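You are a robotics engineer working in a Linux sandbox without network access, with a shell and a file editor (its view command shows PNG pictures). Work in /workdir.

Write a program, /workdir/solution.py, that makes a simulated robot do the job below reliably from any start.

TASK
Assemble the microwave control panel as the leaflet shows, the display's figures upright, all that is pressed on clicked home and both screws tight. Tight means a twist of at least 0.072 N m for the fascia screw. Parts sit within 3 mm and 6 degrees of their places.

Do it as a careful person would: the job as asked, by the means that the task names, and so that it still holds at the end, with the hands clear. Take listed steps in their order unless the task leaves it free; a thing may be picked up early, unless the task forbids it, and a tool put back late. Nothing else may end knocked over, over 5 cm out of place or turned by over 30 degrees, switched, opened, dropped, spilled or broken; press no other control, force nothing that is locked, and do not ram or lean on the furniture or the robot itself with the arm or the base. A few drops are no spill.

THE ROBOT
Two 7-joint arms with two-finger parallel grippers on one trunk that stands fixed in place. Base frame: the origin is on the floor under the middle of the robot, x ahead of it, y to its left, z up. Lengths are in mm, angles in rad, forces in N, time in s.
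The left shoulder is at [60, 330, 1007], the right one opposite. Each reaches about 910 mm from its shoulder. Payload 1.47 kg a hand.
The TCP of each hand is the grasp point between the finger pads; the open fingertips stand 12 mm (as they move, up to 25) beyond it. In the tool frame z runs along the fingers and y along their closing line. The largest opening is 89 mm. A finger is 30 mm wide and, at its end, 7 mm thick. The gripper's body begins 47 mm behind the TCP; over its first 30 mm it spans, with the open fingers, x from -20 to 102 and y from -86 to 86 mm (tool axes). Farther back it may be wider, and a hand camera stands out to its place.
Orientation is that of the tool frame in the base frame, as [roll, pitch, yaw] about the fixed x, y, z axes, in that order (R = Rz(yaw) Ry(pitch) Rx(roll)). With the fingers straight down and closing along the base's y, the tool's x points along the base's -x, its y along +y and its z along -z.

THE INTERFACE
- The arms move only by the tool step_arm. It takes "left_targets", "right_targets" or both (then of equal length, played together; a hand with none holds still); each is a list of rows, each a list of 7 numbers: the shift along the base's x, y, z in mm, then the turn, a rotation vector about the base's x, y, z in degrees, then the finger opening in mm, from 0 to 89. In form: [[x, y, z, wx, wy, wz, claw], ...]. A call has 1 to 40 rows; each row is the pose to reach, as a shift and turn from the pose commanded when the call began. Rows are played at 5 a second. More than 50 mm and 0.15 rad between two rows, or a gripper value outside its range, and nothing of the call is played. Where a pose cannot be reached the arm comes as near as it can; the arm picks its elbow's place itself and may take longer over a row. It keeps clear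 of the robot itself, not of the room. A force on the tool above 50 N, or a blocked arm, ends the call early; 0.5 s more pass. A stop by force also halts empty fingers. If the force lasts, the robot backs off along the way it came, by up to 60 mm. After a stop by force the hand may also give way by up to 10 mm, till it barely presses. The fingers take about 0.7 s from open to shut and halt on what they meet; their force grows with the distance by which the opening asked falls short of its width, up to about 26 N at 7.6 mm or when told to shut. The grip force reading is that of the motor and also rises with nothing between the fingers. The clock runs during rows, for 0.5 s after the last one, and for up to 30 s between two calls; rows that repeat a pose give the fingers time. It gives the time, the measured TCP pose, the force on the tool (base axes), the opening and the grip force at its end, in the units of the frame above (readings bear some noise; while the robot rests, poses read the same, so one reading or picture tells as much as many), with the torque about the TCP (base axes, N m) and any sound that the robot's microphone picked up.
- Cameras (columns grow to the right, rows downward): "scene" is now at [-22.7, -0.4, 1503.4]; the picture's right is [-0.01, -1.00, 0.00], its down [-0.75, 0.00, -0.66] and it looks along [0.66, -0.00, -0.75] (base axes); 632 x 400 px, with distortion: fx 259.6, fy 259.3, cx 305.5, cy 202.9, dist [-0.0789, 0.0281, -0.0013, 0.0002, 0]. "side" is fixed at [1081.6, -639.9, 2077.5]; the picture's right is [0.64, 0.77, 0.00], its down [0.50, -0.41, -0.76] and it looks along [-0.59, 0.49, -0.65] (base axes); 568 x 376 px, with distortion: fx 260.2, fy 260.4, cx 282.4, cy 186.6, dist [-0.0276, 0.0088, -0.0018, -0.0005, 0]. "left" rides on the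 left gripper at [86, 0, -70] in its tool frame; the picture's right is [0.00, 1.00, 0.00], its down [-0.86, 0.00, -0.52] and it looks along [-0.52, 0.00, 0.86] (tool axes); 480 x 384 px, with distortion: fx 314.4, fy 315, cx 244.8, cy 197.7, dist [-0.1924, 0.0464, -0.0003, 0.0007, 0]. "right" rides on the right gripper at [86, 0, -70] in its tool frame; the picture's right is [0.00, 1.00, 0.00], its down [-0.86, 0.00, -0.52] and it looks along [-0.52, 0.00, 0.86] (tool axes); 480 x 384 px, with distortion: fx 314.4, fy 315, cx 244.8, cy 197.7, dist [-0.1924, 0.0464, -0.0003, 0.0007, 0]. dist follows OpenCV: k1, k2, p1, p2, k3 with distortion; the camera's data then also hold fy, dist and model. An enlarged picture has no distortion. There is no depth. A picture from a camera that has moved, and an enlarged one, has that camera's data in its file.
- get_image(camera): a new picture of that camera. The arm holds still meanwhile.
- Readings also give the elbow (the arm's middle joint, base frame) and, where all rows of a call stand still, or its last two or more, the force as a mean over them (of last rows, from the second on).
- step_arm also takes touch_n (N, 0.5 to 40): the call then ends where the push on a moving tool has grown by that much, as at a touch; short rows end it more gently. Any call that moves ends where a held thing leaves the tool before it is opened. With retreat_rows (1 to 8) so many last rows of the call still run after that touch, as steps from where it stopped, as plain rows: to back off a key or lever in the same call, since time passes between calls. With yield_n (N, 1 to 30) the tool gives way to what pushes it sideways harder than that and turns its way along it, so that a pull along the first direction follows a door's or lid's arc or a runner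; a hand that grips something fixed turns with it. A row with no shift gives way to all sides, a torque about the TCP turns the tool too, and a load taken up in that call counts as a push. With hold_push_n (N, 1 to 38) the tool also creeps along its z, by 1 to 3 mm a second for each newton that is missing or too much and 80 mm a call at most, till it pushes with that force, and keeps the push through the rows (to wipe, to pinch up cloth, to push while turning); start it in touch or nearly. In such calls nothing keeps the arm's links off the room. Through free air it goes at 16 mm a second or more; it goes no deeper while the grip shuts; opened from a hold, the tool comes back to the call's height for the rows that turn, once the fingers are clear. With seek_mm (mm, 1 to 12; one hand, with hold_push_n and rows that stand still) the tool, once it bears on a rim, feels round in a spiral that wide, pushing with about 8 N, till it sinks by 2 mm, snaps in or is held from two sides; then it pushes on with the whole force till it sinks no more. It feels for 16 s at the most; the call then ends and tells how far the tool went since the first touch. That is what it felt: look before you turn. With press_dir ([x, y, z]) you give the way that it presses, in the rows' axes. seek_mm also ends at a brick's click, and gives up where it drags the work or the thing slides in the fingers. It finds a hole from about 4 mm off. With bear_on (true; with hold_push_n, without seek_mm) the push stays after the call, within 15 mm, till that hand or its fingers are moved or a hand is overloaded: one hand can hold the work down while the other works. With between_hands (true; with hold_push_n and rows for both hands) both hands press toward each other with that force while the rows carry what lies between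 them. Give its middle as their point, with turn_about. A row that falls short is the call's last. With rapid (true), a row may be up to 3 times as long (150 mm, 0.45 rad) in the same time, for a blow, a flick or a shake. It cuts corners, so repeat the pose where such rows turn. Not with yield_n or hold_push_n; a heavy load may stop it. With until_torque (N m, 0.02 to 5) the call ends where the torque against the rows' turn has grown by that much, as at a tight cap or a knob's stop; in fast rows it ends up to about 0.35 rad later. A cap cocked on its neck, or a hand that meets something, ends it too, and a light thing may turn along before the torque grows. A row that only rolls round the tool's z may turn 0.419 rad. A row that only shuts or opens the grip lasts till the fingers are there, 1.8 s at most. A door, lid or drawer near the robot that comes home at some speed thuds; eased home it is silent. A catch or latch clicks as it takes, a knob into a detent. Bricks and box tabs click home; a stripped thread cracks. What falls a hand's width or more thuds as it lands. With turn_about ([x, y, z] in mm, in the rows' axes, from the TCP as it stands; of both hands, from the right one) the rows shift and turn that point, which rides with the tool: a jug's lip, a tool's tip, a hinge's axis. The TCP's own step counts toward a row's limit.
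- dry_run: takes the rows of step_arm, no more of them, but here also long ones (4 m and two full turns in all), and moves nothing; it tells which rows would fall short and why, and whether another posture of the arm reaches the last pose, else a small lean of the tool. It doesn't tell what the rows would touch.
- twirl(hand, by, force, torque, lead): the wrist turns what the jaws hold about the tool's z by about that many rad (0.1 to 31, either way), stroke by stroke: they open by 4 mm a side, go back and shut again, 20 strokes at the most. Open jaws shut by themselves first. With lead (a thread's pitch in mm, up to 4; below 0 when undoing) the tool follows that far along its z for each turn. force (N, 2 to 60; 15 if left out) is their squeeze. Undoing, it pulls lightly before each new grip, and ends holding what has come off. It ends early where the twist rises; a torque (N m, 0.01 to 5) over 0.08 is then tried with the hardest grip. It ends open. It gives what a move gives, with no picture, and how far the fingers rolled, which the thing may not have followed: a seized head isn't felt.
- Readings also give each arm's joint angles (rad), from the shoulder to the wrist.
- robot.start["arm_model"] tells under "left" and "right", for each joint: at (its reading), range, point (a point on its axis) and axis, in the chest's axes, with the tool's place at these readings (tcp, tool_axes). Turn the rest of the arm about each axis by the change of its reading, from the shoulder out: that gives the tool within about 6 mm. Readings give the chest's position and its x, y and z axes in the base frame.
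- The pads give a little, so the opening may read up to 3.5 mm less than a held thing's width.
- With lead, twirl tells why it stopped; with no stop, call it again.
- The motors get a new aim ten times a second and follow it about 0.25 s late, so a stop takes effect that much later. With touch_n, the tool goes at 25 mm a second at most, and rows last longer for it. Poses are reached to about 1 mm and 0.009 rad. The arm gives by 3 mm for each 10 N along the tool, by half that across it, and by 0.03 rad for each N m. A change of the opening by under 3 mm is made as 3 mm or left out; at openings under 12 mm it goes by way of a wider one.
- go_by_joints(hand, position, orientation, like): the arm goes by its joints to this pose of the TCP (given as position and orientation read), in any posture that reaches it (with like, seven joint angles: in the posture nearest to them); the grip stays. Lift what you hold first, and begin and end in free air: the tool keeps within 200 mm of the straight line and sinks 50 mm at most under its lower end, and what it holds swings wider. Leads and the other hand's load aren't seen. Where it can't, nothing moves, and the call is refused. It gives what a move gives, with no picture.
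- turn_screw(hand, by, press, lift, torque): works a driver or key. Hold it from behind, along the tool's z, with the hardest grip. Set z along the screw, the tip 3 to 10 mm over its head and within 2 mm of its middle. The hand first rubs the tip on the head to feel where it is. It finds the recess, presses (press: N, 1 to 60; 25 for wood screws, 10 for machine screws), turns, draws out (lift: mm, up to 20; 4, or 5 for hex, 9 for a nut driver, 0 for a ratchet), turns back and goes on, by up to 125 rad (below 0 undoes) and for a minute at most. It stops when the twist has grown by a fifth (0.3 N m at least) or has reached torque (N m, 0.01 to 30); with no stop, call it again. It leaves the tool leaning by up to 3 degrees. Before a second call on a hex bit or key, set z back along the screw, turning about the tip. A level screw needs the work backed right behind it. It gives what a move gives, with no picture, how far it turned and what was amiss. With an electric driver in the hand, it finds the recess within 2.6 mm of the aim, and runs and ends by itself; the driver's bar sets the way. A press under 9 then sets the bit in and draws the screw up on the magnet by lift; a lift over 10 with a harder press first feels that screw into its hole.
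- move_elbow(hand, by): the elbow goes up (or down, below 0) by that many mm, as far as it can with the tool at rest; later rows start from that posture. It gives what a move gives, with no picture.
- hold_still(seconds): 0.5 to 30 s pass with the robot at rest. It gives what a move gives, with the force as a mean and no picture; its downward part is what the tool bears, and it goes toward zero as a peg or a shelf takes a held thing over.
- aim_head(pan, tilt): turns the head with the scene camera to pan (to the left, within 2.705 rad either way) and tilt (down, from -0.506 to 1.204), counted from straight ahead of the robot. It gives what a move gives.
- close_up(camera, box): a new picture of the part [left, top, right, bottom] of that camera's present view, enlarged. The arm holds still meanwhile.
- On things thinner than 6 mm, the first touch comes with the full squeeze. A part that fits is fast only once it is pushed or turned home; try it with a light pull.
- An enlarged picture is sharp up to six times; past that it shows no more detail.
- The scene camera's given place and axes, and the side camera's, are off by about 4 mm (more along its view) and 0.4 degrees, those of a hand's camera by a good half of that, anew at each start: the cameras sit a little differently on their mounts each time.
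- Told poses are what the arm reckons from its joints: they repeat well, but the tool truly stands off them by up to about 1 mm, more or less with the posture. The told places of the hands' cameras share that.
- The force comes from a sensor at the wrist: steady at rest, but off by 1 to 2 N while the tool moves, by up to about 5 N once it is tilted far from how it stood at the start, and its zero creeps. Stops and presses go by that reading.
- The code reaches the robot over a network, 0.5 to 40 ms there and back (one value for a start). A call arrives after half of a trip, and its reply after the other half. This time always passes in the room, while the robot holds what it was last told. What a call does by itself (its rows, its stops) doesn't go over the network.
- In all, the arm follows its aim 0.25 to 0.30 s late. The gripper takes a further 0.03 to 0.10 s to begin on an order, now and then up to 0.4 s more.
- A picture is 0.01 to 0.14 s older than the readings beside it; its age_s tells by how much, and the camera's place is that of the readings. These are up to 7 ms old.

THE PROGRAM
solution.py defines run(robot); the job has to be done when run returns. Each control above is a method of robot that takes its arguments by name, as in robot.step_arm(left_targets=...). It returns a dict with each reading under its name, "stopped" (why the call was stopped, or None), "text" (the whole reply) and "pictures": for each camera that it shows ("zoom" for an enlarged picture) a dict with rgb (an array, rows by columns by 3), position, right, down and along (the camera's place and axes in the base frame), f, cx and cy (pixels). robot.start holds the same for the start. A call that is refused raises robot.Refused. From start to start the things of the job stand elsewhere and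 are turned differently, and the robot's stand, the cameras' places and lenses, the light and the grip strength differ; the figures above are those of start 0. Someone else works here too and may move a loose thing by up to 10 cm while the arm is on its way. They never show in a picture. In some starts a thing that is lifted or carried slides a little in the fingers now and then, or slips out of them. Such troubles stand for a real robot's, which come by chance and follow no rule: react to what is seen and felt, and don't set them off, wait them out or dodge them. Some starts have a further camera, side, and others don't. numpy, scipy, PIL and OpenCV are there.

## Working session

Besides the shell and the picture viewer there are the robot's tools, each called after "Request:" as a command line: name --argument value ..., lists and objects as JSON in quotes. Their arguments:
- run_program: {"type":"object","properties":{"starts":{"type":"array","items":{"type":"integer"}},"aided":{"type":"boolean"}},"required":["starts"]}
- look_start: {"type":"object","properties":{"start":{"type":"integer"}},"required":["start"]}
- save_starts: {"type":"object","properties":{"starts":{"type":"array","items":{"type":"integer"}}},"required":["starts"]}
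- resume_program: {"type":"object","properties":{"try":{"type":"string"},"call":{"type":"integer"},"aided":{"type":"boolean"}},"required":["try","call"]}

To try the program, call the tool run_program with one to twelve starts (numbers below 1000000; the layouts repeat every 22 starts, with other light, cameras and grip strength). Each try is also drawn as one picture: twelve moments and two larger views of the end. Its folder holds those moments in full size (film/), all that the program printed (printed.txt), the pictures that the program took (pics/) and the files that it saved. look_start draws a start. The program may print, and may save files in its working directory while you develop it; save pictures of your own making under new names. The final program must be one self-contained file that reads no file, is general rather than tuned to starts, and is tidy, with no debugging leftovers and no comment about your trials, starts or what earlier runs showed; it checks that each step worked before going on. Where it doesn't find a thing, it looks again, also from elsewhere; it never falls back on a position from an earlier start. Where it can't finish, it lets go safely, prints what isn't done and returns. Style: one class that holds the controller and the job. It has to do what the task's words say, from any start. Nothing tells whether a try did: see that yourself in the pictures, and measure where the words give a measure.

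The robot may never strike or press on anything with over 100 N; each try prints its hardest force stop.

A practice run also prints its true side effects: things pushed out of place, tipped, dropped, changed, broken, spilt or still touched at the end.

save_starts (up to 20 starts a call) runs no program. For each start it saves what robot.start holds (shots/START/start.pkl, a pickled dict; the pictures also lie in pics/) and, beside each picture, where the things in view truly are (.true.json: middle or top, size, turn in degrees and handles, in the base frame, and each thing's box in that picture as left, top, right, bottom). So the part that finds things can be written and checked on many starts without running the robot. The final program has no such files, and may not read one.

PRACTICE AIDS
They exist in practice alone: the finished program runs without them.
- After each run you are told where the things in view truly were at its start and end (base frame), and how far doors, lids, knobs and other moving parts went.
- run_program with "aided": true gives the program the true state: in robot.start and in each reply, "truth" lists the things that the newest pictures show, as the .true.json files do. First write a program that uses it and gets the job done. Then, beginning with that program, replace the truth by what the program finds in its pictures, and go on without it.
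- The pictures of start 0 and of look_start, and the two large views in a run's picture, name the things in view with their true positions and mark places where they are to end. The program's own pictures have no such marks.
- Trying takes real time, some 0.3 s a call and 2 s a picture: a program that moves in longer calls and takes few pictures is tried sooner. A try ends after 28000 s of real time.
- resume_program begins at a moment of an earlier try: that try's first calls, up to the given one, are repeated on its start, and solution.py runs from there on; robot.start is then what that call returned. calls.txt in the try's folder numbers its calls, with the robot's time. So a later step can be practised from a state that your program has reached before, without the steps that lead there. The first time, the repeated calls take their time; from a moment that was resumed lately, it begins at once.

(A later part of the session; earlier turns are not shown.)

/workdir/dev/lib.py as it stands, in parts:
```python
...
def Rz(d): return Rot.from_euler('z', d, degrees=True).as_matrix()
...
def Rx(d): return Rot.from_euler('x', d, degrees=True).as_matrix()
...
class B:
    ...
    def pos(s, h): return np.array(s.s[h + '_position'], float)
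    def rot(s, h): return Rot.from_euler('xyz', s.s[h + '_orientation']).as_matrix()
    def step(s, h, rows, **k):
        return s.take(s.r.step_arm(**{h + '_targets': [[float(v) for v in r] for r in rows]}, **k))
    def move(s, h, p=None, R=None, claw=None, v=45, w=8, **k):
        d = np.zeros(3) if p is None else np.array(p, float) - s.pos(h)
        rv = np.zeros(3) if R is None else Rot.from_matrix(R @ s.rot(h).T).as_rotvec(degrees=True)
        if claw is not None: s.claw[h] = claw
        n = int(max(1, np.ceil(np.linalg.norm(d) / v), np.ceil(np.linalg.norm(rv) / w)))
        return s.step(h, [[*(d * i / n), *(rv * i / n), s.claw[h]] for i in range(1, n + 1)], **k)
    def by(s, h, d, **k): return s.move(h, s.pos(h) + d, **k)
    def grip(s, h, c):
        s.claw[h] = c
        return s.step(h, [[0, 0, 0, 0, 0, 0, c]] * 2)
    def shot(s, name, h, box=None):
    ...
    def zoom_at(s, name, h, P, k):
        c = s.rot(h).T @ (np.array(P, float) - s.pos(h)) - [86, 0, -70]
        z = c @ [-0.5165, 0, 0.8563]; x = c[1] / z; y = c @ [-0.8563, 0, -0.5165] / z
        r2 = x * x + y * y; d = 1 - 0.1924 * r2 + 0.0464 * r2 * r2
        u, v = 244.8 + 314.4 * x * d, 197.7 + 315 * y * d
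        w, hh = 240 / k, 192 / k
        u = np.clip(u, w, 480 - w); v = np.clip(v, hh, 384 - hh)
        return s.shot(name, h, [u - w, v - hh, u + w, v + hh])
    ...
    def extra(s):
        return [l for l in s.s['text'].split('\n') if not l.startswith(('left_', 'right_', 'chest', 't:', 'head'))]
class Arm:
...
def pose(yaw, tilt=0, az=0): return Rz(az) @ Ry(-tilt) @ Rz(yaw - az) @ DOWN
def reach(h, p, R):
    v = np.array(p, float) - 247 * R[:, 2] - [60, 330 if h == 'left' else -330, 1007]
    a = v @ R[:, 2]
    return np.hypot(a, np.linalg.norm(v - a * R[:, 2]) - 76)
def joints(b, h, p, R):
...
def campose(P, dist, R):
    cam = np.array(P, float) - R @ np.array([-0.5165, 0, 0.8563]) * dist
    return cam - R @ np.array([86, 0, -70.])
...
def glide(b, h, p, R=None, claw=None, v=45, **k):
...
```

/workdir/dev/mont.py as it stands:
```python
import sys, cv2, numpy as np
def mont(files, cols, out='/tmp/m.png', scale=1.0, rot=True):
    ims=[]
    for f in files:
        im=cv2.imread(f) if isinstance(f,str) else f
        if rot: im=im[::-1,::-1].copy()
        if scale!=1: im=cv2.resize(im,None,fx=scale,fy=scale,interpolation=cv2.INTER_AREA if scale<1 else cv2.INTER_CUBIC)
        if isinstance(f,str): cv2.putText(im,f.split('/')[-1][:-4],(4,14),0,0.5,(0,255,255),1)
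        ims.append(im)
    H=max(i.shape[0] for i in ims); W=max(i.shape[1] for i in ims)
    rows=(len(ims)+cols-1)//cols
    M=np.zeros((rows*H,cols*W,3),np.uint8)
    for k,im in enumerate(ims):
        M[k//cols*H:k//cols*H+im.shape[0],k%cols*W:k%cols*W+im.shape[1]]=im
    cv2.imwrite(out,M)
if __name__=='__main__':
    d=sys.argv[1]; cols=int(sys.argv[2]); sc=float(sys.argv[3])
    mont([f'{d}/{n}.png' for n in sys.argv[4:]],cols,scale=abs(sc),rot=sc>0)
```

Request:
run_program --starts '[2]' --aided true

```text
start 2: the program ran to its end; ended at 38 s after 70 calls; force stops 0; side effects: none; picture: runs/007_start2/film.png
truly, at the start (base frame, mm): panel housing middle [600.0, 32.0, 759.0], turned -97.0 degrees; panel circuit board middle [718.0, 21.0, 768.0], turned -87.0 degrees; panel fascia middle [824.0, -54.0, 755.0], turned -93.0 degrees; display module middle [612.0, 343.0, 751.0], turned -100.0 degrees; plug-in relay middle [732.0, 205.0, 748.0], turned -79.0 degrees; plug-in relay middle [568.0, 387.0, 748.0], turned -124.0 degrees; buzzer middle [678.0, 403.0, 747.0], turned -108.0 degrees; blue panel button middle [549.0, -196.0, 746.0], turned -95.0 degrees; yellow panel button middle [611.0, -200.0, 746.0], turned -116.0 degrees; white panel button middle [664.0, -299.0, 746.0], turned -104.0 degrees; red panel button middle [653.0, -212.0, 746.0], turned -93.0 degrees; green panel button middle [592.0, -274.0, 746.0], turned -109.0 degrees; panel knob middle [676.0, 345.0, 748.0], turned -118.0 degrees; panel knob middle [744.0, 299.0, 748.0], turned -100.0 degrees; fascia screw middle [704.0, -194.0, 757.0], turned -75.0 degrees; fascia screw middle [713.0, -229.0, 757.0], turned -75.0 degrees
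truly, at the end (base frame, mm): panel housing middle [600.0, 32.0, 759.0], turned -97.0 degrees; panel circuit board middle [718.0, 21.0, 768.0], turned -87.0 degrees; panel fascia middle [824.0, -54.0, 755.0], turned -93.0 degrees; display module middle [612.0, 343.0, 751.0], turned -100.0 degrees; plug-in relay middle [732.0, 205.0, 748.0], turned -79.0 degrees; plug-in relay middle [568.0, 387.0, 748.0], turned -124.0 degrees; buzzer middle [678.0, 403.0, 747.0], turned -108.0 degrees; blue panel button middle [549.0, -196.0, 746.0], turned -95.0 degrees; yellow panel button middle [611.0, -200.0, 746.0], turned -116.0 degrees; white panel button middle [664.0, -299.0, 746.0], turned -104.0 degrees; red panel button middle [653.0, -212.0, 746.0], turned -93.0 degrees; green panel button middle [592.0, -274.0, 746.0], turned -109.0 degrees; panel knob middle [676.0, 345.0, 748.0], turned -118.0 degrees; panel knob middle [744.0, 299.0, 748.0], turned -100.0 degrees; fascia screw middle [704.0, -194.0, 757.0], turned -75.0 degrees; fascia screw middle [713.0, -229.0, 757.0], turned -75.0 degrees
 -0.32] [ 0 -2 -2  4  0 -2 -5]
[0. 2.] told [-0.5  2.3 -0.2] pred [ 2.25 -0.11] seen [ 2.2  -0.35] [-2 -2 -2  4  0 -2 -7]
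[0.   1.75] told [-0.5  2.2 -0.2] pred [ 2.15 -0.11] seen [ 2.08 -0.35] [-2 -2 -2  4  0 -2 -7]
[0.  1.5] told [-0.7  1.1 -0.3] pred [ 1.06 -0.18] seen [ 1.01 -0.32] [ 0 -2 -2  4  0 -2 -4]
[0.   1.25] told [-0.7  1.2 -0.3] pred [ 1.16 -0.18] seen [ 1.07 -0.32] [ 0 -2 -2  4  0 -2 -5]
[0. 1.] told [-0.7  1.2 -0.3] pred [ 1.16 -0.18] seen [ 1.09 -0.32] [ 0 -2 -2  4  0 -2 -5]
[0.   0.75] told [-0.7  1.2 -0.3] pred [ 1.16 -0.18] seen [ 1.09 -0.32] [ 0 -2 -2  4  0 -2 -5]
[0.  0.5] told [-0.7  1.1 -0.3] pred [ 1.16 -0.18] seen [ 1.06 -0.32] [ 0 -2 -2  4  0 -2 -5]
[0.   0.25] told [-0.7  1.2 -0.3] pred [ 1.16 -0.18] seen [ 1.09 -0.32] [ 0 -2 -2  4  0 -2 -5]
[0. 0.] told [-0.7  0.  -0.3] pred [-0.06 -0.27] seen [ 0.   -0.28] [ 1 -2 -2  4  0 -2 -2]
[0.25 0.  ] told [-0.7  0.2 -0.3] pred [ 0.04 -0.27] seen [ 0.11 -0.29] [ 1 -2 -2  4  0 -2 -2]
[0.5 0. ] told [-0.7  0.1 -0.3] pred [ 0.04 -0.27] seen [ 0.07 -0.29] [ 1 -2 -2  4  0 -2 -2]
[0.75 0.  ] told [ 0.4  0.4 -0.3] pred [0.13 0.75] seen [0.13 0.61] [ 1  1 -2 -2  0  0 -2]
[1. 0.] told [ 0.3  0.4 -0.3] pred [0.13 0.71] seen [0.11 0.55] [ 1  1 -2 -2  0  0 -2]
[1.25 0.  ] told [ 0.3  0.4 -0.3] pred [0.13 0.71] seen [0.13 0.56] [ 1  1 -2 -2  0  0 -2]
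[1.5 0. ] told [ 0.3  0.4 -0.3] pred [0.13 0.71] seen [0.13 0.56] [ 1  1 -2 -2  0  0 -2]
[1.75 0.  ] told [ 0.3  0.4 -0.3] pred [0.13 0.71] seen [0.11 0.56] [ 1  1 -2 -2  0  0 -2]
[2. 0.] told [ 1.3  0.1 -0.3] pred [0.05 1.68] seen [0.16 1.44] [ 1  5 -2 -7  0  1 -2]
[1.75 0.  ] told [ 1.2  0.1 -0.3] pred [0.05 1.59] seen [0.15 1.4 ] [ 1  5 -2 -5  0  1 -2]
[1.5 0. ] told [ 0.3  0.1 -0.2] pred [0.06 0.67] seen [0.13 0.59] [ 1  1 -2 -2  0  0 -2]
[1.25 0.  ] told [ 0.3  0.1 -0.1] pred [0.07 0.76] seen [0.13 0.57] [ 1  1 -2 -2  0  0 -2]
[1. 0.] told [ 0.3  0.1 -0.1] pred [0.07 0.76] seen [0.11 0.57] [ 1  1 -2 -2  0  0 -2]
[0.75 0.  ] told [ 0.3  0.1 -0.1] pred [0.07 0.76] seen [0.12 0.57] [ 1  1 -2 -2  0  0 -2]
[0.5 0. ] told [ 0.3  0.1 -0.1] pred [0.07 0.76] seen [0.13 0.57] [ 1  1 -2 -2  0  0 -2]
[0.25 0.  ] told [-0.6  0.1 -0.4] pred [-0.13 -0.32] seen [ 0.05 -0.36] [ 1 -2 -2  4  0 -2 -2]
[0. 0.] told [-0.4  0.1 -0.3] pred [-0.03 -0.27] seen [ 0.06 -0.27] [ 1 -2 -2  4  0 -2 -2]
[0. 0.] told [-0.5  0.1 -0.3] pred [-0.13 -0.27] seen [ 0.05 -0.28] [ 1 -2 -2  4  0 -2 -2]
[0. 0.] told [-0.5  0.1 -0.3] pred [-0.13 -0.27] seen [ 0.05 -0.28] [ 1 -2 -2  4  0 -2 -2]
```

```bash
cd /workdir; cat > dev/e6.py <<'EOF'
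def run(robot):
    b = B(robot); h = 'left'
    R = pose(180)
    joints(b, h, [613, 143, 900], R)
    p0 = b.pos(h); R0 = b.rot(h)
    def now(): return np.r_[b.pos(h) - p0, Rot.from_matrix(b.rot(h) @ R0.T).as_rotvec(degrees=True)]
    f = lambda v: ' '.join(f'{x:.1f}' for x in v)
    for ax, st in ((0, .2), (2, .2), (3, .1), (5, .1)):
        d = np.zeros(6); d[ax] = st; out = []
        for s in [1] * 14 + [-1] * 14:
            b.step(h, [[*(s * d), 89]]); out.append(now())
        out = np.array(out); print('ax', ax, ' '.join(f'{x:.2f}' for x in out[:, ax]))
        if ax > 2: print('    y', f(out[:, 1])); print('    x', f(out[:, 0]))
    for ax, st in ((0, .2), (1, .2), (5, .1)):
        out = []
        for i in range(12):
            d = np.zeros(6); d[ax] = st
            b.step(h, [[5, 5, 10, 0, 0, 2, 89], [5, 5, 10, 0, 0, 2, 89], [*d, 89]]); out.append(now())
        out = np.array(out); print('back', ax, ' '.join(f'{x:.2f}' for x in out[:, ax]))
    out = []
    p = b.pos(h)
    for i in range(8):
        joints(b, h, p + [0.25 * i, 0, 0], R); out.append(b.pos(h) - p)
    print('joints', f(np.array(out)[:, 0]))
EOF
cat dev/lib.py dev/e6.py > solution.py
```

```text
(no output)
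```

Request:
run_program --starts '[2]' --aided true

```text
start 2: the program ran to its end; ended at 137 s after 157 calls; force stops 0; side effects: none; picture: runs/008_start2/film.png
truly, at the start (base frame, mm): panel housing middle [600.0, 32.0, 759.0], turned -97.0 degrees; panel circuit board middle [718.0, 21.0, 768.0], turned -87.0 degrees; panel fascia middle [824.0, -54.0, 755.0], turned -93.0 degrees; display module middle [612.0, 343.0, 751.0], turned -100.0 degrees; plug-in relay middle [732.0, 205.0, 748.0], turned -79.0 degrees; plug-in relay middle [568.0, 387.0, 748.0], turned -124.0 degrees; buzzer middle [678.0, 403.0, 747.0], turned -108.0 degrees; blue panel button middle [549.0, -196.0, 746.0], turned -95.0 degrees; yellow panel button middle [611.0, -200.0, 746.0], turned -116.0 degrees; white panel button middle [664.0, -299.0, 746.0], turned -104.0 degrees; red panel button middle [653.0, -212.0, 746.0], turned -93.0 degrees; green panel button middle [592.0, -274.0, 746.0], turned -109.0 degrees; panel knob middle [676.0, 345.0, 748.0], turned -118.0 degrees; panel knob middle [744.0, 299.0, 748.0], turned -100.0 degrees; fascia screw middle [704.0, -194.0, 757.0], turned -75.0 degrees; fascia screw middle [713.0, -229.0, 757.0], turned -75.0 degrees
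truly, at the end (base frame, mm): panel housing middle [600.0, 32.0, 759.0], turned -97.0 degrees; panel circuit board middle [718.0, 21.0, 768.0], turned -87.0 degrees; panel fascia middle [824.0, -54.0, 755.0], turned -93.0 degrees; display module middle [612.0, 343.0, 751.0], turned -100.0 degrees; plug-in relay middle [732.0, 205.0, 748.0], turned -79.0 degrees; plug-in relay middle [568.0, 387.0, 748.0], turned -124.0 degrees; buzzer middle [678.0, 403.0, 747.0], turned -108.0 degrees; blue panel button middle [549.0, -196.0, 746.0], turned -95.0 degrees; yellow panel button middle [611.0, -200.0, 746.0], turned -116.0 degrees; white panel button middle [664.0, -299.0, 746.0], turned -104.0 degrees; red panel button middle [653.0, -212.0, 746.0], turned -93.0 degrees; green panel button middle [592.0, -274.0, 746.0], turned -109.0 degrees; panel knob middle [676.0, 345.0, 748.0], turned -118.0 degrees; panel knob middle [744.0, 299.0, 748.0], turned -100.0 degrees; fascia screw middle [704.0, -194.0, 757.0], turned -75.0 degrees; fascia screw middle [713.0, -229.0, 757.0], turned -75.0 degrees
ax 0 -0.20 0.70 0.70 0.60 0.70 1.80 1.70 1.70 1.70 1.70 2.70 2.50 2.50 2.50 2.50 2.50 2.50 2.50 1.50 1.50 1.50 1.50 1.50 0.60 0.60 0.60 0.60 0.60
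ax 2 -0.60 0.50 0.40 0.40 0.40 0.40 1.50 1.40 1.40 1.40 1.40 2.30 2.20 2.20 2.20 2.20 2.20 2.20 1.20 1.40 1.30 1.30 1.30 0.30 0.40 0.40 0.40 0.40
ax 3 -0.00 -0.00 0.47 0.47 0.47 0.47 0.47 1.10 0.98 0.98 0.98 0.98 1.61 1.50 1.50 1.50 0.98 0.98 0.98 0.98 0.98 0.47 0.47 0.47 0.47 0.47 0.07 0.07
    y 0.1 0.1 0.1 0.5 0.5 0.4 0.5 0.3 0.3 0.3 0.3 0.3 0.3 0.2 0.2 0.2 0.2 0.3 0.3 0.3 0.3 0.4 0.4 0.4 0.4 0.4 0.6 0.5
    x 0.4 0.4 0.2 0.1 0.1 0.1 0.1 0.2 0.1 0.1 0.1 0.1 0.3 0.1 0.1 0.1 0.0 0.1 0.1 0.1 0.1 0.0 0.1 0.1 0.1 0.1 0.2 0.1
ax 5 -0.06 -0.06 -0.06 0.46 0.46 0.46 0.46 0.46 0.97 0.97 0.97 0.97 0.97 1.49 1.49 1.49 0.92 0.92 0.92 0.92 0.92 0.46 0.46 0.46 0.46 0.46 -0.06 -0.06
    y 0.5 0.5 0.5 0.5 0.5 0.5 0.5 0.5 0.4 0.5 0.5 0.5 0.5 0.4 0.5 0.5 0.5 0.5 0.5 0.4 0.5 0.5 0.4 0.5 0.5 0.4 0.5 0.4
    x 0.1 0.1 0.1 0.1 0.1 0.1 0.1 0.1 0.0 0.1 0.0 0.0 0.0 0.0 0.0 0.0 0.0 0.0 0.0 0.0 0.0 0.0 0.0 0.0 0.0 0.0 0.0 0.0
back 0 -0.10 0.20 0.90 1.20 1.00 0.80 1.50 2.10 1.80 2.50 2.30 3.10
back 1 0.60 0.60 1.10 0.70 1.00 1.10 1.60 1.90 2.00 2.50 2.40 2.40
back 5 0.06 0.17 0.46 0.52 0.52 0.86 0.74 0.86 0.97 0.86 0.97 1.38
joints -0.1 -0.1 -0.1 1.1 1.0 1.0 1.0 2.1
```

```bash
cd /workdir; cat >> dev/lib.py <<'EOF'
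G = np.array([[0, 1, 0], [1, 0, 0], [0, 0, -1.]])
def ext(op): return np.interp(op, [0, 12, 20, 30, 45, 60, 75, 89], [24.2, 24.8, 25, 24.8, 23.3, 21.2, 17.5, 12])
def tool(P, yaw, tip, op, tilt=0, turn=0):
    R = Rz(yaw) @ Rz(turn) @ Rx(tilt) @ G
    return np.array(P, float) + Rz(yaw) @ np.array(tip, float) - ext(op) * R[:, 2], R
def fine(b, h, p, R, n=4):
    for i in range(n):
        e = np.array(p) - b.pos(h); a = Rot.from_matrix(R @ b.rot(h).T).as_rotvec(degrees=True)
        d, w = np.where(abs(e) > 0.55, np.round(e), 0), np.where(abs(a) > 0.3, np.round(a * 2) / 2, 0)
        if not d.any() and not w.any(): break
        b.step(h, [[*d, *w, b.claw[h]]])
    return np.r_[e, a]
def brief(b, h, tag=''):
    print(tag, b.pos(h), 'F', b.s[h + '_ft_force'], 'T', b.s[h + '_torque'], 'op', b.s[h + '_opening'], b.s[h + '_grip_force'], [x[:150] for x in b.extra()] or '')
EOF
cat > dev/e7.py <<'EOF'
def run(robot):
    b = B(robot); h = 'left'
    H, hy = np.array([600.83, 32.08, 741.5]), -97.11
    def carry(name, P, yaw, tip, op, tilt, Q, qy, gap):
        p, R = tool(P, yaw, tip, op, tilt); q, S = tool(Q, qy, tip, op, tilt)
        print(name, 'reach', reach(h, p + [0, 0, 60], R), reach(h, q + [0, 0, 60], S), 'goal z', q[2])
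        joints(b, h, p + [0, 0, 70], R); b.grip(h, op + gap); b.move(h, p + [0, 0, 25], R); print(fine(b, h, p + [0, 0, 25], R))
        b.by(h, [0, 0, -25], v=5, touch_n=4); brief(b, h, 'down')
        b.grip(h, 0); brief(b, h, 'grip')
        b.by(h, [0, 0, 60], v=15); brief(b, h, 'up')
        b.shot(name + '_held', h)
        glide(b, h, q + [0, 0, 60], S); b.move(h, q + [0, 0, 20], S, v=15); print(fine(b, h, q + [0, 0, 20], S))
        b.shot(name + '_hover', h)
        return q
    def press(name, n):
        b.by(h, [0, 0, -22], v=2, touch_n=3); brief(b, h, 'touch')
        for i in range(n):
            b.step(h, [[0, 0, -1, 0, 0, 0, 0]]); print('   ', b.pos(h)[2], b.s[h + '_ft_force'], b.extra() or '')
            if b.s[h + '_ft_force'][2] > 32: break
    joints(b, 'right', campose([600, -60, 765], 260, pose(270, 15, 60)), pose(270, 15, 60))
    B0 = H + [0, 0, 14]
    carry('board', [718.55, 21.13, 751.5], -86.73, [-11.2, 12, 7], 26, 10, B0, hy, 6)
    b.zoom_at('board_side0', 'right', H + Rz(hy) @ [138, 14, 25], 4)
    press('board', 3)
    b.zoom_at('board_side1', 'right', H + Rz(hy) @ [138, 14, 25], 4)
    b.grip(h, 32); b.by(h, [0, 0, 60])
    b.zoom_at('board_side2', 'right', H + Rz(hy) @ [138, 14, 25], 4)
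    for name, P, yaw, tip, op, at in [('display', [613.46, 342.96, 741.5], -99.89, [0, 0, 6], 56, [-70, 0]), ('relay', [568.79, 387.28, 741.5], -123.69, [0, 2, 4], 20, [30.8, 11]),
                                      ('buzzer', [679.31, 401.93, 741.5], -90, [0, 2, 3], 14, [103.2, 12])]:
        carry(name, P, yaw, tip, op, 0 if name != 'buzzer' else 8, B0 + Rz(hy) @ [*at, 1.6], hy, 10)
        press(name, 16)
        b.by(h, [0, 0, -1]); b.grip(h, op + 6); b.by(h, [0, 0, 60]); b.shot(name + '_done', h)
EOF
cat dev/lib.py dev/e7.py > solution.py
```

```text
(no output)
```

Request:
run_program --starts '[2]' --aided true

```text
start 2: the program crashed; ended at 16 s after 11 calls; force stops 0; side effects: cp board is still touched; picture: runs/009_start2/film.png
truly, at the start (base frame, mm): panel housing middle [600.0, 32.0, 759.0], turned -97.0 degrees; panel circuit board middle [718.0, 21.0, 768.0], turned -87.0 degrees; panel fascia middle [824.0, -54.0, 755.0], turned -93.0 degrees; display module middle [612.0, 343.0, 751.0], turned -100.0 degrees; plug-in relay middle [732.0, 205.0, 748.0], turned -79.0 degrees; plug-in relay middle [568.0, 387.0, 748.0], turned -124.0 degrees; buzzer middle [678.0, 403.0, 747.0], turned -108.0 degrees; blue panel button middle [549.0, -196.0, 746.0], turned -95.0 degrees; yellow panel button middle [611.0, -200.0, 746.0], turned -116.0 degrees; white panel button middle [664.0, -299.0, 746.0], turned -104.0 degrees; red panel button middle [653.0, -212.0, 746.0], turned -93.0 degrees; green panel button middle [592.0, -274.0, 746.0], turned -109.0 degrees; panel knob middle [676.0, 345.0, 748.0], turned -118.0 degrees; panel knob middle [744.0, 299.0, 748.0], turned -100.0 degrees; fascia screw middle [704.0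, -194.0, 757.0], turned -75.0 degrees; fascia screw middle [713.0, -229.0, 757.0], turned -75.0 degrees
truly, at the end (base frame, mm): panel housing middle [600.0, 32.0, 759.0], turned -97.0 degrees; panel circuit board middle [658.0, 27.0, 830.0], turned -92.0 degrees; panel fascia middle [824.0, -54.0, 755.0], turned -93.0 degrees; display module middle [612.0, 343.0, 751.0], turned -100.0 degrees; plug-in relay middle [732.0, 205.0, 748.0], turned -79.0 degrees; plug-in relay middle [568.0, 387.0, 748.0], turned -124.0 degrees; blue panel button middle [549.0, -196.0, 746.0], turned -95.0 degrees; yellow panel button middle [611.0, -200.0, 746.0], turned -116.0 degrees; white panel button middle [664.0, -299.0, 746.0], turned -104.0 degrees; red panel button middle [653.0, -212.0, 746.0], turned -93.0 degrees; green panel button middle [592.0, -274.0, 746.0], turned -109.0 degrees; panel knob middle [676.0, 345.0, 748.0], turned -118.0 degrees; panel knob middle [744.0, 299.0, 748.0], turned -100.0 degrees; fascia screw middle [704.0, -194.0, 757.0], turned -75.0 degrees; fascia screw middle [713.0, -229.0, 757.0], turned -75.0 degrees; board rest middle [718.0, 21.0, 745.0], turned -87.0 degrees
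board reach 619.7111659974139 510.56239869354226 goal z 787.0020168949437
[ 0.18  0.55 -0.5   0.08  0.2  -0.04]
down [725.4  32.7 782.7] F [-0.3, 0.0, 0.2] T [0.01, -0.04, 0.0] op 31.5 0.0 ["left joints allow a turn about the tool's z of: [3.84, -0.873]"]
grip [725.5  32.5 783.1] F [-0.3, -0.1, 0.4] T [0.02, -0.04, 0.01] op 26.0 28.3 ["left joints allow a turn about the tool's z of: [3.84, -0.873]"]
up [725.9  32.2 843.6] F [-0.3, -0.3, -1.6] T [0.04, -0.07, 0.02] op 26.0 28.1 ["left joints allow a turn about the tool's z of: [3.84, -2.618]"]
Traceback (most recent call last):
  File "solution.py", line 173, in run
    carry('board', [718.55, 21.13, 751.5], -86.73, [-11.2, 12, 7], 26, 10, B0, hy, 6)
    ~~~~~^^^^^^^^^^^^^^^^^^^^^^^^^^^^^^^^^^^^^^^^^^^^^^^^^^^^^^^^^^^^^^^^^^^^^^^^^^^^
  File "solution.py", line 163, in carry
    glide(b, h, q + [0, 0, 60], S); b.move(h, q + [0, 0, 20], S, v=15); print(fine(b, h, q + [0, 0, 20], S))
                                                                              ~~~~^^^^^^^^^^^^^^^^^^^^^^^^^
  File "solution.py", line 148, in fine
    b.step(h, [[*d, *w, b.claw[h]]])
    ~~~~~~^^^^^^^^^^^^^^^^^^^^^^^^^^
  File "solution.py", line 22, in step
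    return s.take(s.r.step_arm(**{h + '_targets': [[float(v) for v in r] for r in rows]}, **k))
                  ~~~~~~~~~~~~^^^^^^^^^^^^^^^^^^^^^^^^^^^^^^^^^^^^^^^^^^^^^^^^^^^^^^^^^^^^^^^^
Refused: row 1 steps farther than a row can; nothing moved
```

```bash
cd /workdir; cat runs/009_start2/calls.txt; ls runs/009_start2/film; python3 dev/mont.py runs/009_start2 2 -1 film/$(ls runs/009_start2/film | tail -1 | sed 's/.png//') board_held
```

```text
1 2.2 s go_by_joints
2 6.3 s go_by_joints
3 8.1 s step_arm
4 9.7 s step_arm
5 11.3 s step_arm
6 12.5 s step_arm
7 13.8 s step_arm
8 13.9 s get_image
9 15.6 s step_arm
10 16.4 s step_arm
00_0s.png
01_0s.png
02_6s.png
03_6s.png
04_6s.png
05_6s.png
06_12s.png
07_12s.png
08_12s.png
09_12s.png
10_16s.png
11_16s.png
```

View /tmp/m.png

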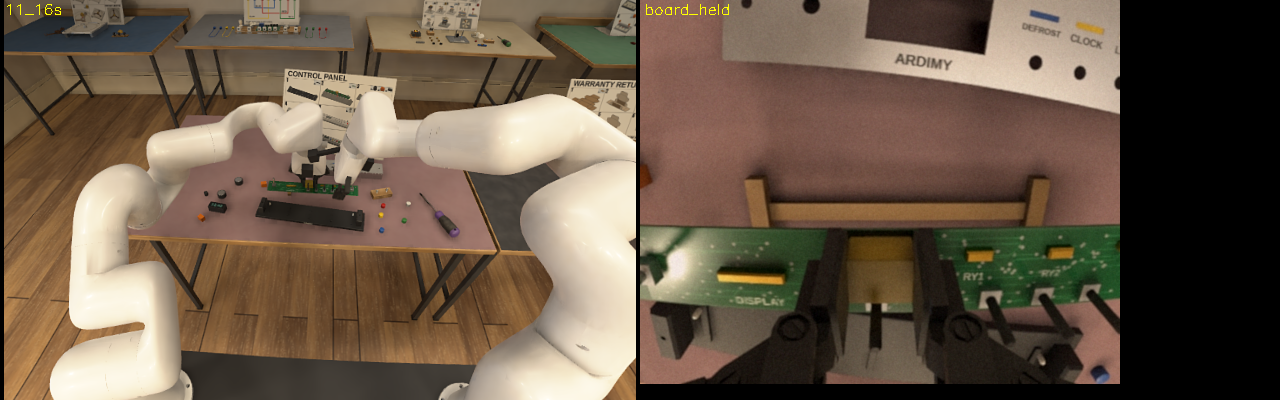

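```bash
cd /workdir; sed -i "s/campose(\[600, -60, 765\], 260, pose(270, 15, 60)), pose(270, 15, 60))/campose([600, -100, 765], 380, pose(90, 20, 70)), pose(90, 20, 70))/; s/\[138, 14, 25\], 4)/[138, 14, 25], 6)/" dev/e7.py
sed -i "s/if not l.startswith(('left_', 'right_', 'chest', 't:', 'head'))/if not l.startswith(('left_', 'right_', 'chest', 't:', 'head')) and 'joints allow' not in l/" dev/lib.py; cat dev/lib.py dev/e7.py > solution.py
```

```text
(no output)
```

Request:
run_program --starts '[2]' --aided true

```text
start 2: the program ran to its end; ended at 139 s after 130 calls; force stops 0; side effects: none; picture: runs/010_start2/film.png
truly, at the start (base frame, mm): panel housing middle [600.0, 32.0, 759.0], turned -97.0 degrees; panel circuit board middle [718.0, 21.0, 768.0], turned -87.0 degrees; panel fascia middle [824.0, -54.0, 755.0], turned -93.0 degrees; display module middle [612.0, 343.0, 751.0], turned -100.0 degrees; plug-in relay middle [732.0, 205.0, 748.0], turned -79.0 degrees; plug-in relay middle [568.0, 387.0, 748.0], turned -124.0 degrees; buzzer middle [678.0, 403.0, 747.0], turned -108.0 degrees; blue panel button middle [549.0, -196.0, 746.0], turned -95.0 degrees; yellow panel button middle [611.0, -200.0, 746.0], turned -116.0 degrees; white panel button middle [664.0, -299.0, 746.0], turned -104.0 degrees; red panel button middle [653.0, -212.0, 746.0], turned -93.0 degrees; green panel button middle [592.0, -274.0, 746.0], turned -109.0 degrees; panel knob middle [676.0, 345.0, 748.0], turned -118.0 degrees; panel knob middle [744.0, 299.0, 748.0], turned -100.0 degrees; fascia screw middle [704.0, -194.0, 757.0], turned -75.0 degrees; fascia screw middle [713.0, -229.0, 757.0], turned -75.0 degrees
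truly, at the end (base frame, mm): panel housing middle [600.0, 32.0, 759.0], turned -97.0 degrees; panel circuit board middle [600.0, 32.0, 774.0], turned -97.0 degrees; panel fascia middle [824.0, -54.0, 755.0], turned -93.0 degrees; display module middle [609.0, 101.0, 769.0], turned -97.0 degrees; plug-in relay middle [732.0, 205.0, 748.0], turned -79.0 degrees; plug-in relay middle [607.0, 1.0, 767.0], turned -97.0 degrees; buzzer middle [599.0, -72.0, 765.0], turned -114.0 degrees; blue panel button middle [549.0, -196.0, 746.0], turned -95.0 degrees; yellow panel button middle [611.0, -200.0, 746.0], turned -116.0 degrees; white panel button middle [664.0, -299.0, 746.0], turned -104.0 degrees; red panel button middle [653.0, -212.0, 746.0], turned -93.0 degrees; green panel button middle [592.0, -274.0, 746.0], turned -109.0 degrees; panel knob middle [676.0, 345.0, 748.0], turned -118.0 degrees; panel knob middle [744.0, 299.0, 748.0], turned -100.0 degrees; fascia screw middle [704.0, -194.0, 757.0], turned -75.0 degrees; fascia screw middle [713.0, -229.0, 757.0], turned -75.0 degrees
, 6.3] 
    792.0 [-3.2, 0.7, 7.8] 
    791.7 [-4.1, 1.2, 9.4] 
    790.5 [-4.4, 1.5, 9.6] 
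    790.1 [-4.7, 1.7, 10.6] 
    790.0 [-4.6, 1.0, 11.0] 
    788.5 [-2.6, 1.5, 7.4] ['heard: snap']
    787.0 [-4.7, 2.1, 9.6] 
    787.0 [-5.6, 2.6, 11.5] 
    787.0 [-6.6, 3.2, 13.2] 
    787.0 [-6.9, 2.2, 14.4] 
    786.9 [-7.8, 2.5, 16.2] 
relay reach 443.1787536946445 571.9000227379346 goal z 786.1
[ 0.05 -0.03  0.6  -0.08  0.05 -0.  ]
down [570.4 386.  771.4] F [0.1, -0.3, 0.4] T [0.05, 0.01, 0.01] op 29.9 0.2 
grip [570.4 386.  771.4] F [0.3, -0.2, 0.2] T [0.03, 0.03, 0.0] op 20.0 27.4 
up [570.7 386.2 831.1] F [-0.2, -0.2, -0.2] T [0.04, -0.04, 0.0] op 20.0 28.0 
[-0.08 -0.39 -0.3  -0.19  0.14 -0.01]
touch [609.9   0.2 790.8] F [-0.3, -0.2, 0.5] T [-0.01, -0.03, 0.01] op 20.0 27.9 ["stopped in row 10 (left hand): the force on the tool changed by as much as was asked; the commanded pose now lies on the row's line, as far along as t"]
    790.8 [-0.7, 0.2, 2.0] 
    790.8 [-1.7, 1.0, 3.8] 
    790.7 [-2.3, 1.2, 5.5] 
    790.7 [-3.1, 2.0, 7.2] 
    790.7 [-4.0, 2.5, 8.9] 
    790.7 [-4.9, 3.3, 10.4] 
    790.6 [-5.5, 3.5, 12.1] 
    790.6 [-5.8, 2.7, 13.1] 
    790.6 [-6.6, 3.1, 14.4] 
    790.6 [-7.3, 3.6, 15.8] 
    790.6 [-8.4, 4.2, 17.8] 
    790.6 [-9.4, 4.9, 19.1] 
    790.5 [-10.2, 5.4, 20.8] 
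    790.5 [-10.7, 5.9, 22.1] 
    790.5 [-11.5, 6.4, 23.7] 
    790.4 [-12.4, 6.5, 25.3] 
buzzer reach 515.6935246694019 571.3872366121874 goal z 784.708161508228
[0.35 0.13 0.01 0.03 0.02 0.12]
down [678.1 401.7 769.5] F [-0.1, -0.4, 0.4] T [0.06, -0.03, 0.01] op 22.8 0.2 
grip [678.  401.7 769.2] F [-0.6, -0.3, 0.3] T [0.04, -0.09, 0.0] op 14.0 27.8 
up [677.5 401.6 828.9] F [-0.2, -0.2, 0.3] T [0.04, -0.04, 0.0] op 14.0 28.1 
[ 0.02  0.27  0.41 -0.23 -0.18  0.08]
touch [598.7 -72.1 788.2] F [0.1, -0.6, 0.7] T [0.06, -0.03, 0.01] op 14.0 28.3 ["stopped in row 10 (left hand): the force on the tool changed by as much as was asked; the commanded pose now lies on the row's line, as far along as t"]
    788.2 [0.4, -2.0, 1.9] 
    788.1 [-0.7, -0.6, 4.0] 
    788.1 [-1.2, -0.1, 5.3] 
    788.1 [-0.1, -1.4, 5.6] 
    788.0 [-1.3, 0.6, 7.6] 
    788.0 [-1.3, 0.0, 8.6] 
    788.0 [-2.0, 0.2, 9.9] 
    788.0 [-3.1, 0.9, 11.2] 
    787.9 [-3.6, 1.8, 12.7] 
    786.8 [-3.4, 1.6, 13.2] ['heard: snap']
    786.8 [-4.2, 1.9, 14.4] 
    786.9 [-5.2, 2.8, 16.0] 
    786.9 [-6.2, 3.6, 17.2] 
    786.8 [-6.9, 4.2, 18.9] 
    786.6 [-7.5, 4.5, 20.0] 
    786.5 [-8.6, 5.3, 21.8]
```

```bash
cd /workdir; D=$(ls -d runs/* | tail -1); head -48 $D/printed.txt | cut -c1-190;  python3 dev/mont.py $D 4 -0.9 board_hover board_side0 board_side1 board_side2 display_hover relay_hover buzzer_hover buzzer_done
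```

```text
board reach 619.7111659974139 510.56239869354226 goal z 787.0020168949437
[ 0.38 -0.05  0.    0.03  0.03  0.07]
down [725.6  32.5 782.9] F [0.0, -0.7, 0.3] T [0.11, 0.01, 0.03] op 31.5 0.1 
grip [725.7  32.5 783.1] F [-0.4, -0.1, 0.7] T [0.02, -0.03, 0.0] op 26.0 28.1 
up [724.6  32.9 843.3] F [-0.6, 0.0, -1.5] T [0.01, -0.1, 0.01] op 26.0 28.2 
[-0.06 -0.26 -1.   -0.14  0.04 -0.03]
touch [610.3  42.2 788.8] F [-0.8, -0.4, 0.6] T [0.23, -0.11, 0.06] op 26.0 27.9 ["stopped in row 11 (left hand): the force on the tool changed by as much as was asked; the commanded pose no
    788.8 [-0.8, 0.0, 2.7] 
    788.7 [-2.2, 0.5, 6.8] 
    788.7 [-1.0, 0.7, 4.1] 
display reach 482.60739718321474 525.9847835011756 goal z 784.86
[ 0.06  0.26  0.46  0.06 -0.18 -0.09]
down [613.7 343.3 769.1] F [-0.4, -0.5, -0.3] T [0.07, -0.07, 0.0] op 66.5 0.0 
grip [613.6 343.  769.4] F [-0.5, -0.2, 0.2] T [0.02, -0.05, 0.0] op 55.9 27.8 
up [613.2 343.  829.3] F [-0.1, -0.3, -0.4] T [0.05, -0.02, 0.0] op 55.9 27.5 
[-0.21 -0.16  0.46 -0.09  0.01 -0.12]
touch [609.4 101.2 794.5] F [0.2, -0.7, 0.4] T [0.04, 0.01, 0.0] op 55.9 27.6 ["stopped in row 7 (left hand): the force on the tool changed by as much as was asked; the commanded pose now li
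    793.7 [-0.6, 0.0, 2.2] 
    793.5 [-0.5, 0.2, 2.5] 
    792.9 [-0.9, -0.2, 3.8] 
    792.6 [-2.1, 0.3, 5.9] 
    792.6 [-2.4, 0.6, 6.3] 
    792.0 [-3.2, 0.7, 7.8] 
    791.7 [-4.1, 1.2, 9.4] 
    790.5 [-4.4, 1.5, 9.6] 
    790.1 [-4.7, 1.7, 10.6] 
    790.0 [-4.6, 1.0, 11.0] 
    788.5 [-2.6, 1.5, 7.4] ['heard: snap']
    787.0 [-4.7, 2.1, 9.6] 
    787.0 [-5.6, 2.6, 11.5] 
    787.0 [-6.6, 3.2, 13.2] 
    787.0 [-6.9, 2.2, 14.4] 
    786.9 [-7.8, 2.5, 16.2] 
relay reach 443.1787536946445 571.9000227379346 goal z 786.1
[ 0.05 -0.03  0.6  -0.08  0.05 -0.  ]
down [570.4 386.  771.4] F [0.1, -0.3, 0.4] T [0.05, 0.01, 0.01] op 29.9 0.2 
grip [570.4 386.  771.4] F [0.3, -0.2, 0.2] T [0.03, 0.03, 0.0] op 20.0 27.4 
up [570.7 386.2 831.1] F [-0.2, -0.2, -0.2] T [0.04, -0.04, 0.0] op 20.0 28.0 
[-0.08 -0.39 -0.3  -0.19  0.14 -0.01]
touch [609.9   0.2 790.8] F [-0.3, -0.2, 0.5] T [-0.01, -0.03, 0.01] op 20.0 27.9 ["stopped in row 10 (left hand): the force on the tool changed by as much as was asked; the commanded pose n
    790.8 [-0.7, 0.2, 2.0] 
    790.8 [-1.7, 1.0, 3.8] 
    790.7 [-2.3, 1.2, 5.5] 
    790.7 [-3.1, 2.0, 7.2] 
    790.7 [-4.0, 2.5, 8.9] 
    790.7 [-4.9, 3.3, 10.4] 
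    790.6 [-5.5, 3.5, 12.1] 
    790.6 [-5.8, 2.7, 13.1] 
```

View /tmp/m.png

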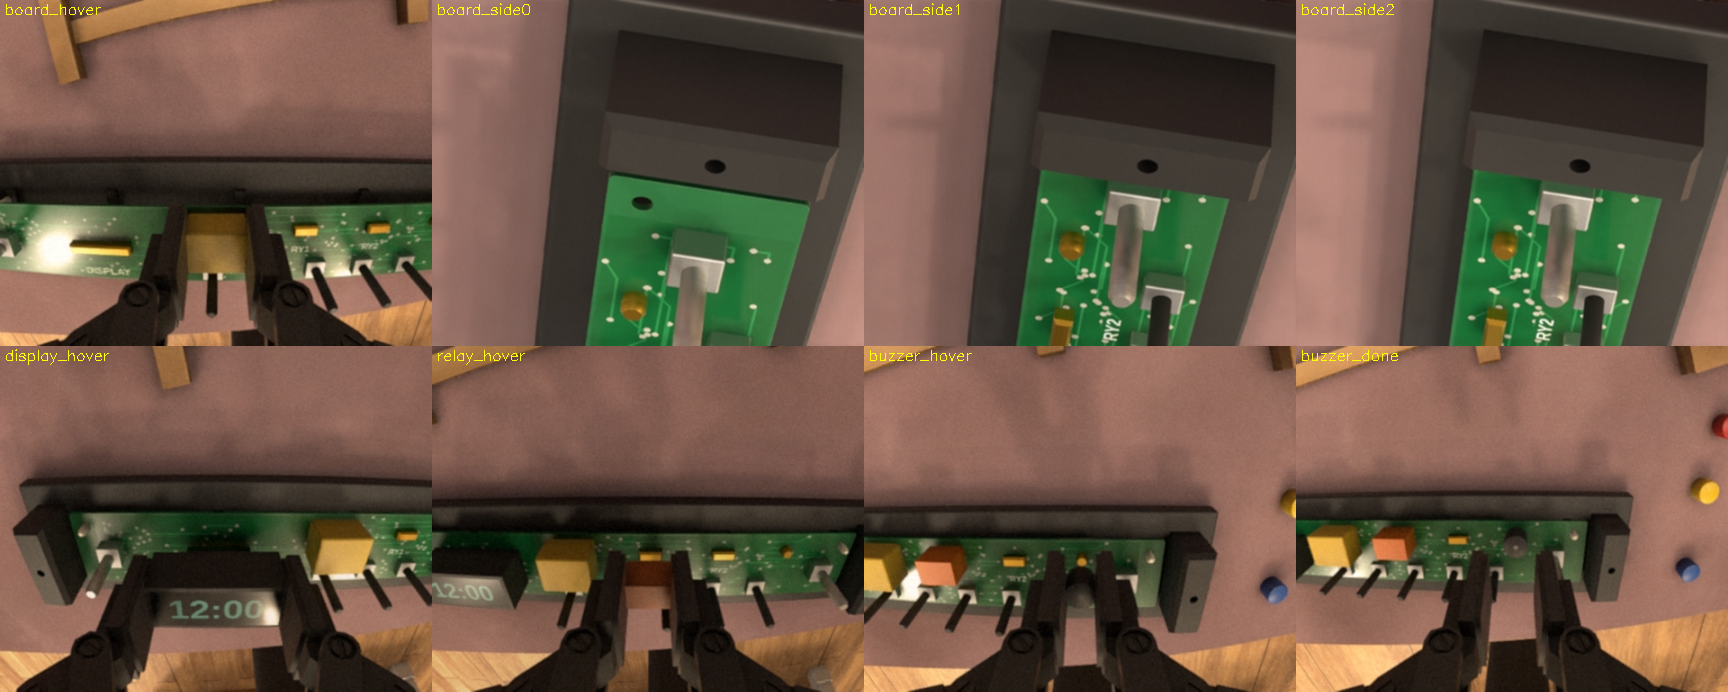

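```bash
cd /workdir; cat > dev/e8.py <<'EOF'
def run(robot):
    b = B(robot); h = 'left'
    H, hy = np.array([600.83, 32.08, 741.5]), -97.11
    b.by(h, [0, 150, 60]); b.grip(h, 0)
    R = pose(0, 48); P = H + Rz(hy) @ [40, 0, 20]
    joints(b, 'right', campose(P, 270, R), R)
    b.zoom_at('low0', 'right', P, 3.5); b.zoom_at('low1', 'right', H + Rz(hy) @ [125, 0, 20], 3.5)
    b.by('right', [0, -250, 60])
    for name, at in [('relay', [30.8, 14, 17.6 + 17]), ('board', [-11, 12, 16 + 19.3])]:
        q, S = tool(H, hy, at, 0)
        joints(b, h, q + [0, 0, 60], S); b.move(h, q + [0, 0, 10], S); fine(b, h, q + [0, 0, 10], S)
        b.by(h, [0, 0, -14], v=2, touch_n=3); brief(b, h, f'touch {q[2]}')
        for f in (15, 22, 26, 30, 34, 38):
            b.step(h, [[0, 0, 0, 0, 0, 0, 0]] * 6, hold_push_n=f, yield_n=2); brief(b, h, f)
        b.by(h, [0, 0, 70])
    b.by(h, [0, 200, 60])
    joints(b, 'right', campose(P, 270, R), R)
    b.zoom_at('low2', 'right', P, 3.5)
EOF
cat dev/lib.py dev/e8.py > solution.py
```

```text
(no output)
```

Request:
resume_program --try "010_start2" --call 130 --aided true

```text
start 2: the program ran to its end; ended at 189 s after 31 calls; force stops 0; side effects: none; picture: runs/011_start2/film.png
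truly, at the start (base frame, mm): panel housing middle [600.0, 32.0, 759.0], turned -97.0 degrees; panel circuit board middle [718.0, 21.0, 768.0], turned -87.0 degrees; panel fascia middle [824.0, -54.0, 755.0], turned -93.0 degrees; display module middle [612.0, 343.0, 751.0], turned -100.0 degrees; plug-in relay middle [732.0, 205.0, 748.0], turned -79.0 degrees; plug-in relay middle [568.0, 387.0, 748.0], turned -124.0 degrees; buzzer middle [678.0, 403.0, 747.0], turned -108.0 degrees; blue panel button middle [549.0, -196.0, 746.0], turned -95.0 degrees; yellow panel button middle [611.0, -200.0, 746.0], turned -116.0 degrees; white panel button middle [664.0, -299.0, 746.0], turned -104.0 degrees; red panel button middle [653.0, -212.0, 746.0], turned -93.0 degrees; green panel button middle [592.0, -274.0, 746.0], turned -109.0 degrees; panel knob middle [676.0, 345.0, 748.0], turned -118.0 degrees; panel knob middle [744.0, 299.0, 748.0], turned -100.0 degrees; fascia screw middle [704.0, -194.0, 757.0], turned -75.0 degrees; fascia screw middle [713.0, -229.0, 757.0], turned -75.0 degrees
truly, at the end (base frame, mm): panel housing middle [599.0, 33.0, 759.0], turned -97.0 degrees; panel circuit board middle [599.0, 33.0, 774.0], turned -97.0 degrees; panel fascia middle [824.0, -54.0, 755.0], turned -93.0 degrees; display module middle [607.0, 102.0, 769.0], turned -97.0 degrees; plug-in relay middle [732.0, 205.0, 748.0], turned -79.0 degrees; plug-in relay middle [606.0, 2.0, 767.0], turned -97.0 degrees; buzzer middle [598.0, -71.0, 765.0], turned -114.0 degrees; blue panel button middle [549.0, -196.0, 746.0], turned -95.0 degrees; yellow panel button middle [611.0, -200.0, 746.0], turned -116.0 degrees; white panel button middle [664.0, -299.0,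 746.0], turned -104.0 degrees; red panel button middle [653.0, -212.0, 746.0], turned -93.0 degrees; green panel button middle [592.0, -274.0, 746.0], turned -109.0 degrees; panel knob middle [676.0, 345.0, 748.0], turned -118.0 degrees; panel knob middle [744.0, 299.0, 748.0], turned -100.0 degrees; fascia screw middle [704.0, -194.0, 757.0], turned -75.0 degrees; fascia screw middle [713.0, -229.0, 757.0], turned -75.0 degrees
touch 800.3000000000001 [610.8   0.1 801.2] F [-0.8, -0.1, 0.5] T [0.0, -0.12, 0.0] op 0.0 22.8 ["stopped in row 7 (left hand): the force on the tool changed by as much as was asked; the commanded pose now lies on the row's line, as far along as th"]
15 [611.2   0.1 801.1] F [-1.7, 1.0, 13.8] T [0.01, 0.05, 0.0] op 0.0 22.1 
22 [611.3   0.1 801.1] F [-1.8, 1.5, 21.2] T [0.03, 0.07, 0.0] op 0.0 22.1 
26 [611.3  -0.  801. ] F [-0.7, 0.5, 25.1] T [0.09, 0.02, 0.0] op 0.0 21.9 
30 [611.3   0.1 801. ] F [-1.2, 0.9, 29.9] T [0.05, 0.07, 0.0] op 0.0 21.8 
34 [611.5  -0.1 800.9] F [-2.4, 1.5, 35.1] T [0.01, 0.1, 0.01] op 0.0 21.8 
38 [611.4   0.  800.9] F [0.0, 0.3, 37.2] T [0.03, 0.07, 0.01] op 0.0 21.6 
touch 801.0 [615.   41.1 801.8] F [-0.6, -0.1, 0.6] T [0.02, -0.08, 0.0] op 0.0 22.7 ["stopped in row 7 (left hand): the force on the tool changed by as much as was asked; the commanded pose now lies on the row's line, as far along as th"]
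15 [615.7  40.9 801.8] F [-2.0, 0.3, 14.2] T [0.08, 0.09, 0.01] op 0.0 21.7 
22 [615.8  40.9 801.8] F [-0.7, 0.3, 20.7] T [0.1, 0.07, -0.02] op 0.0 22.2 
26 [615.9  41.  801.7] F [-1.7, 0.5, 25.7] T [0.09, -0.01, -0.02] op 0.0 21.9 
30 [615.9  40.9 801.7] F [0.5, -0.7, 28.3] T [0.08, -0.01, -0.02] op 0.0 22.2 
34 [615.9  40.9 801.7] F [-0.4, -0.4, 33.6] T [0.05, -0.04, -0.02] op 0.0 22.2 
38 [615.9  40.9 801.7] F [-1.4, 0.5, 37.3] T [0.09, 0.01, -0.02] op 0.0 22.3
```

```bash
cd /workdir; D=$(ls -d runs/* | tail -1); python3 dev/mont.py $D 3 1.2 low0 low1 low2
```

```text
(no output)
```

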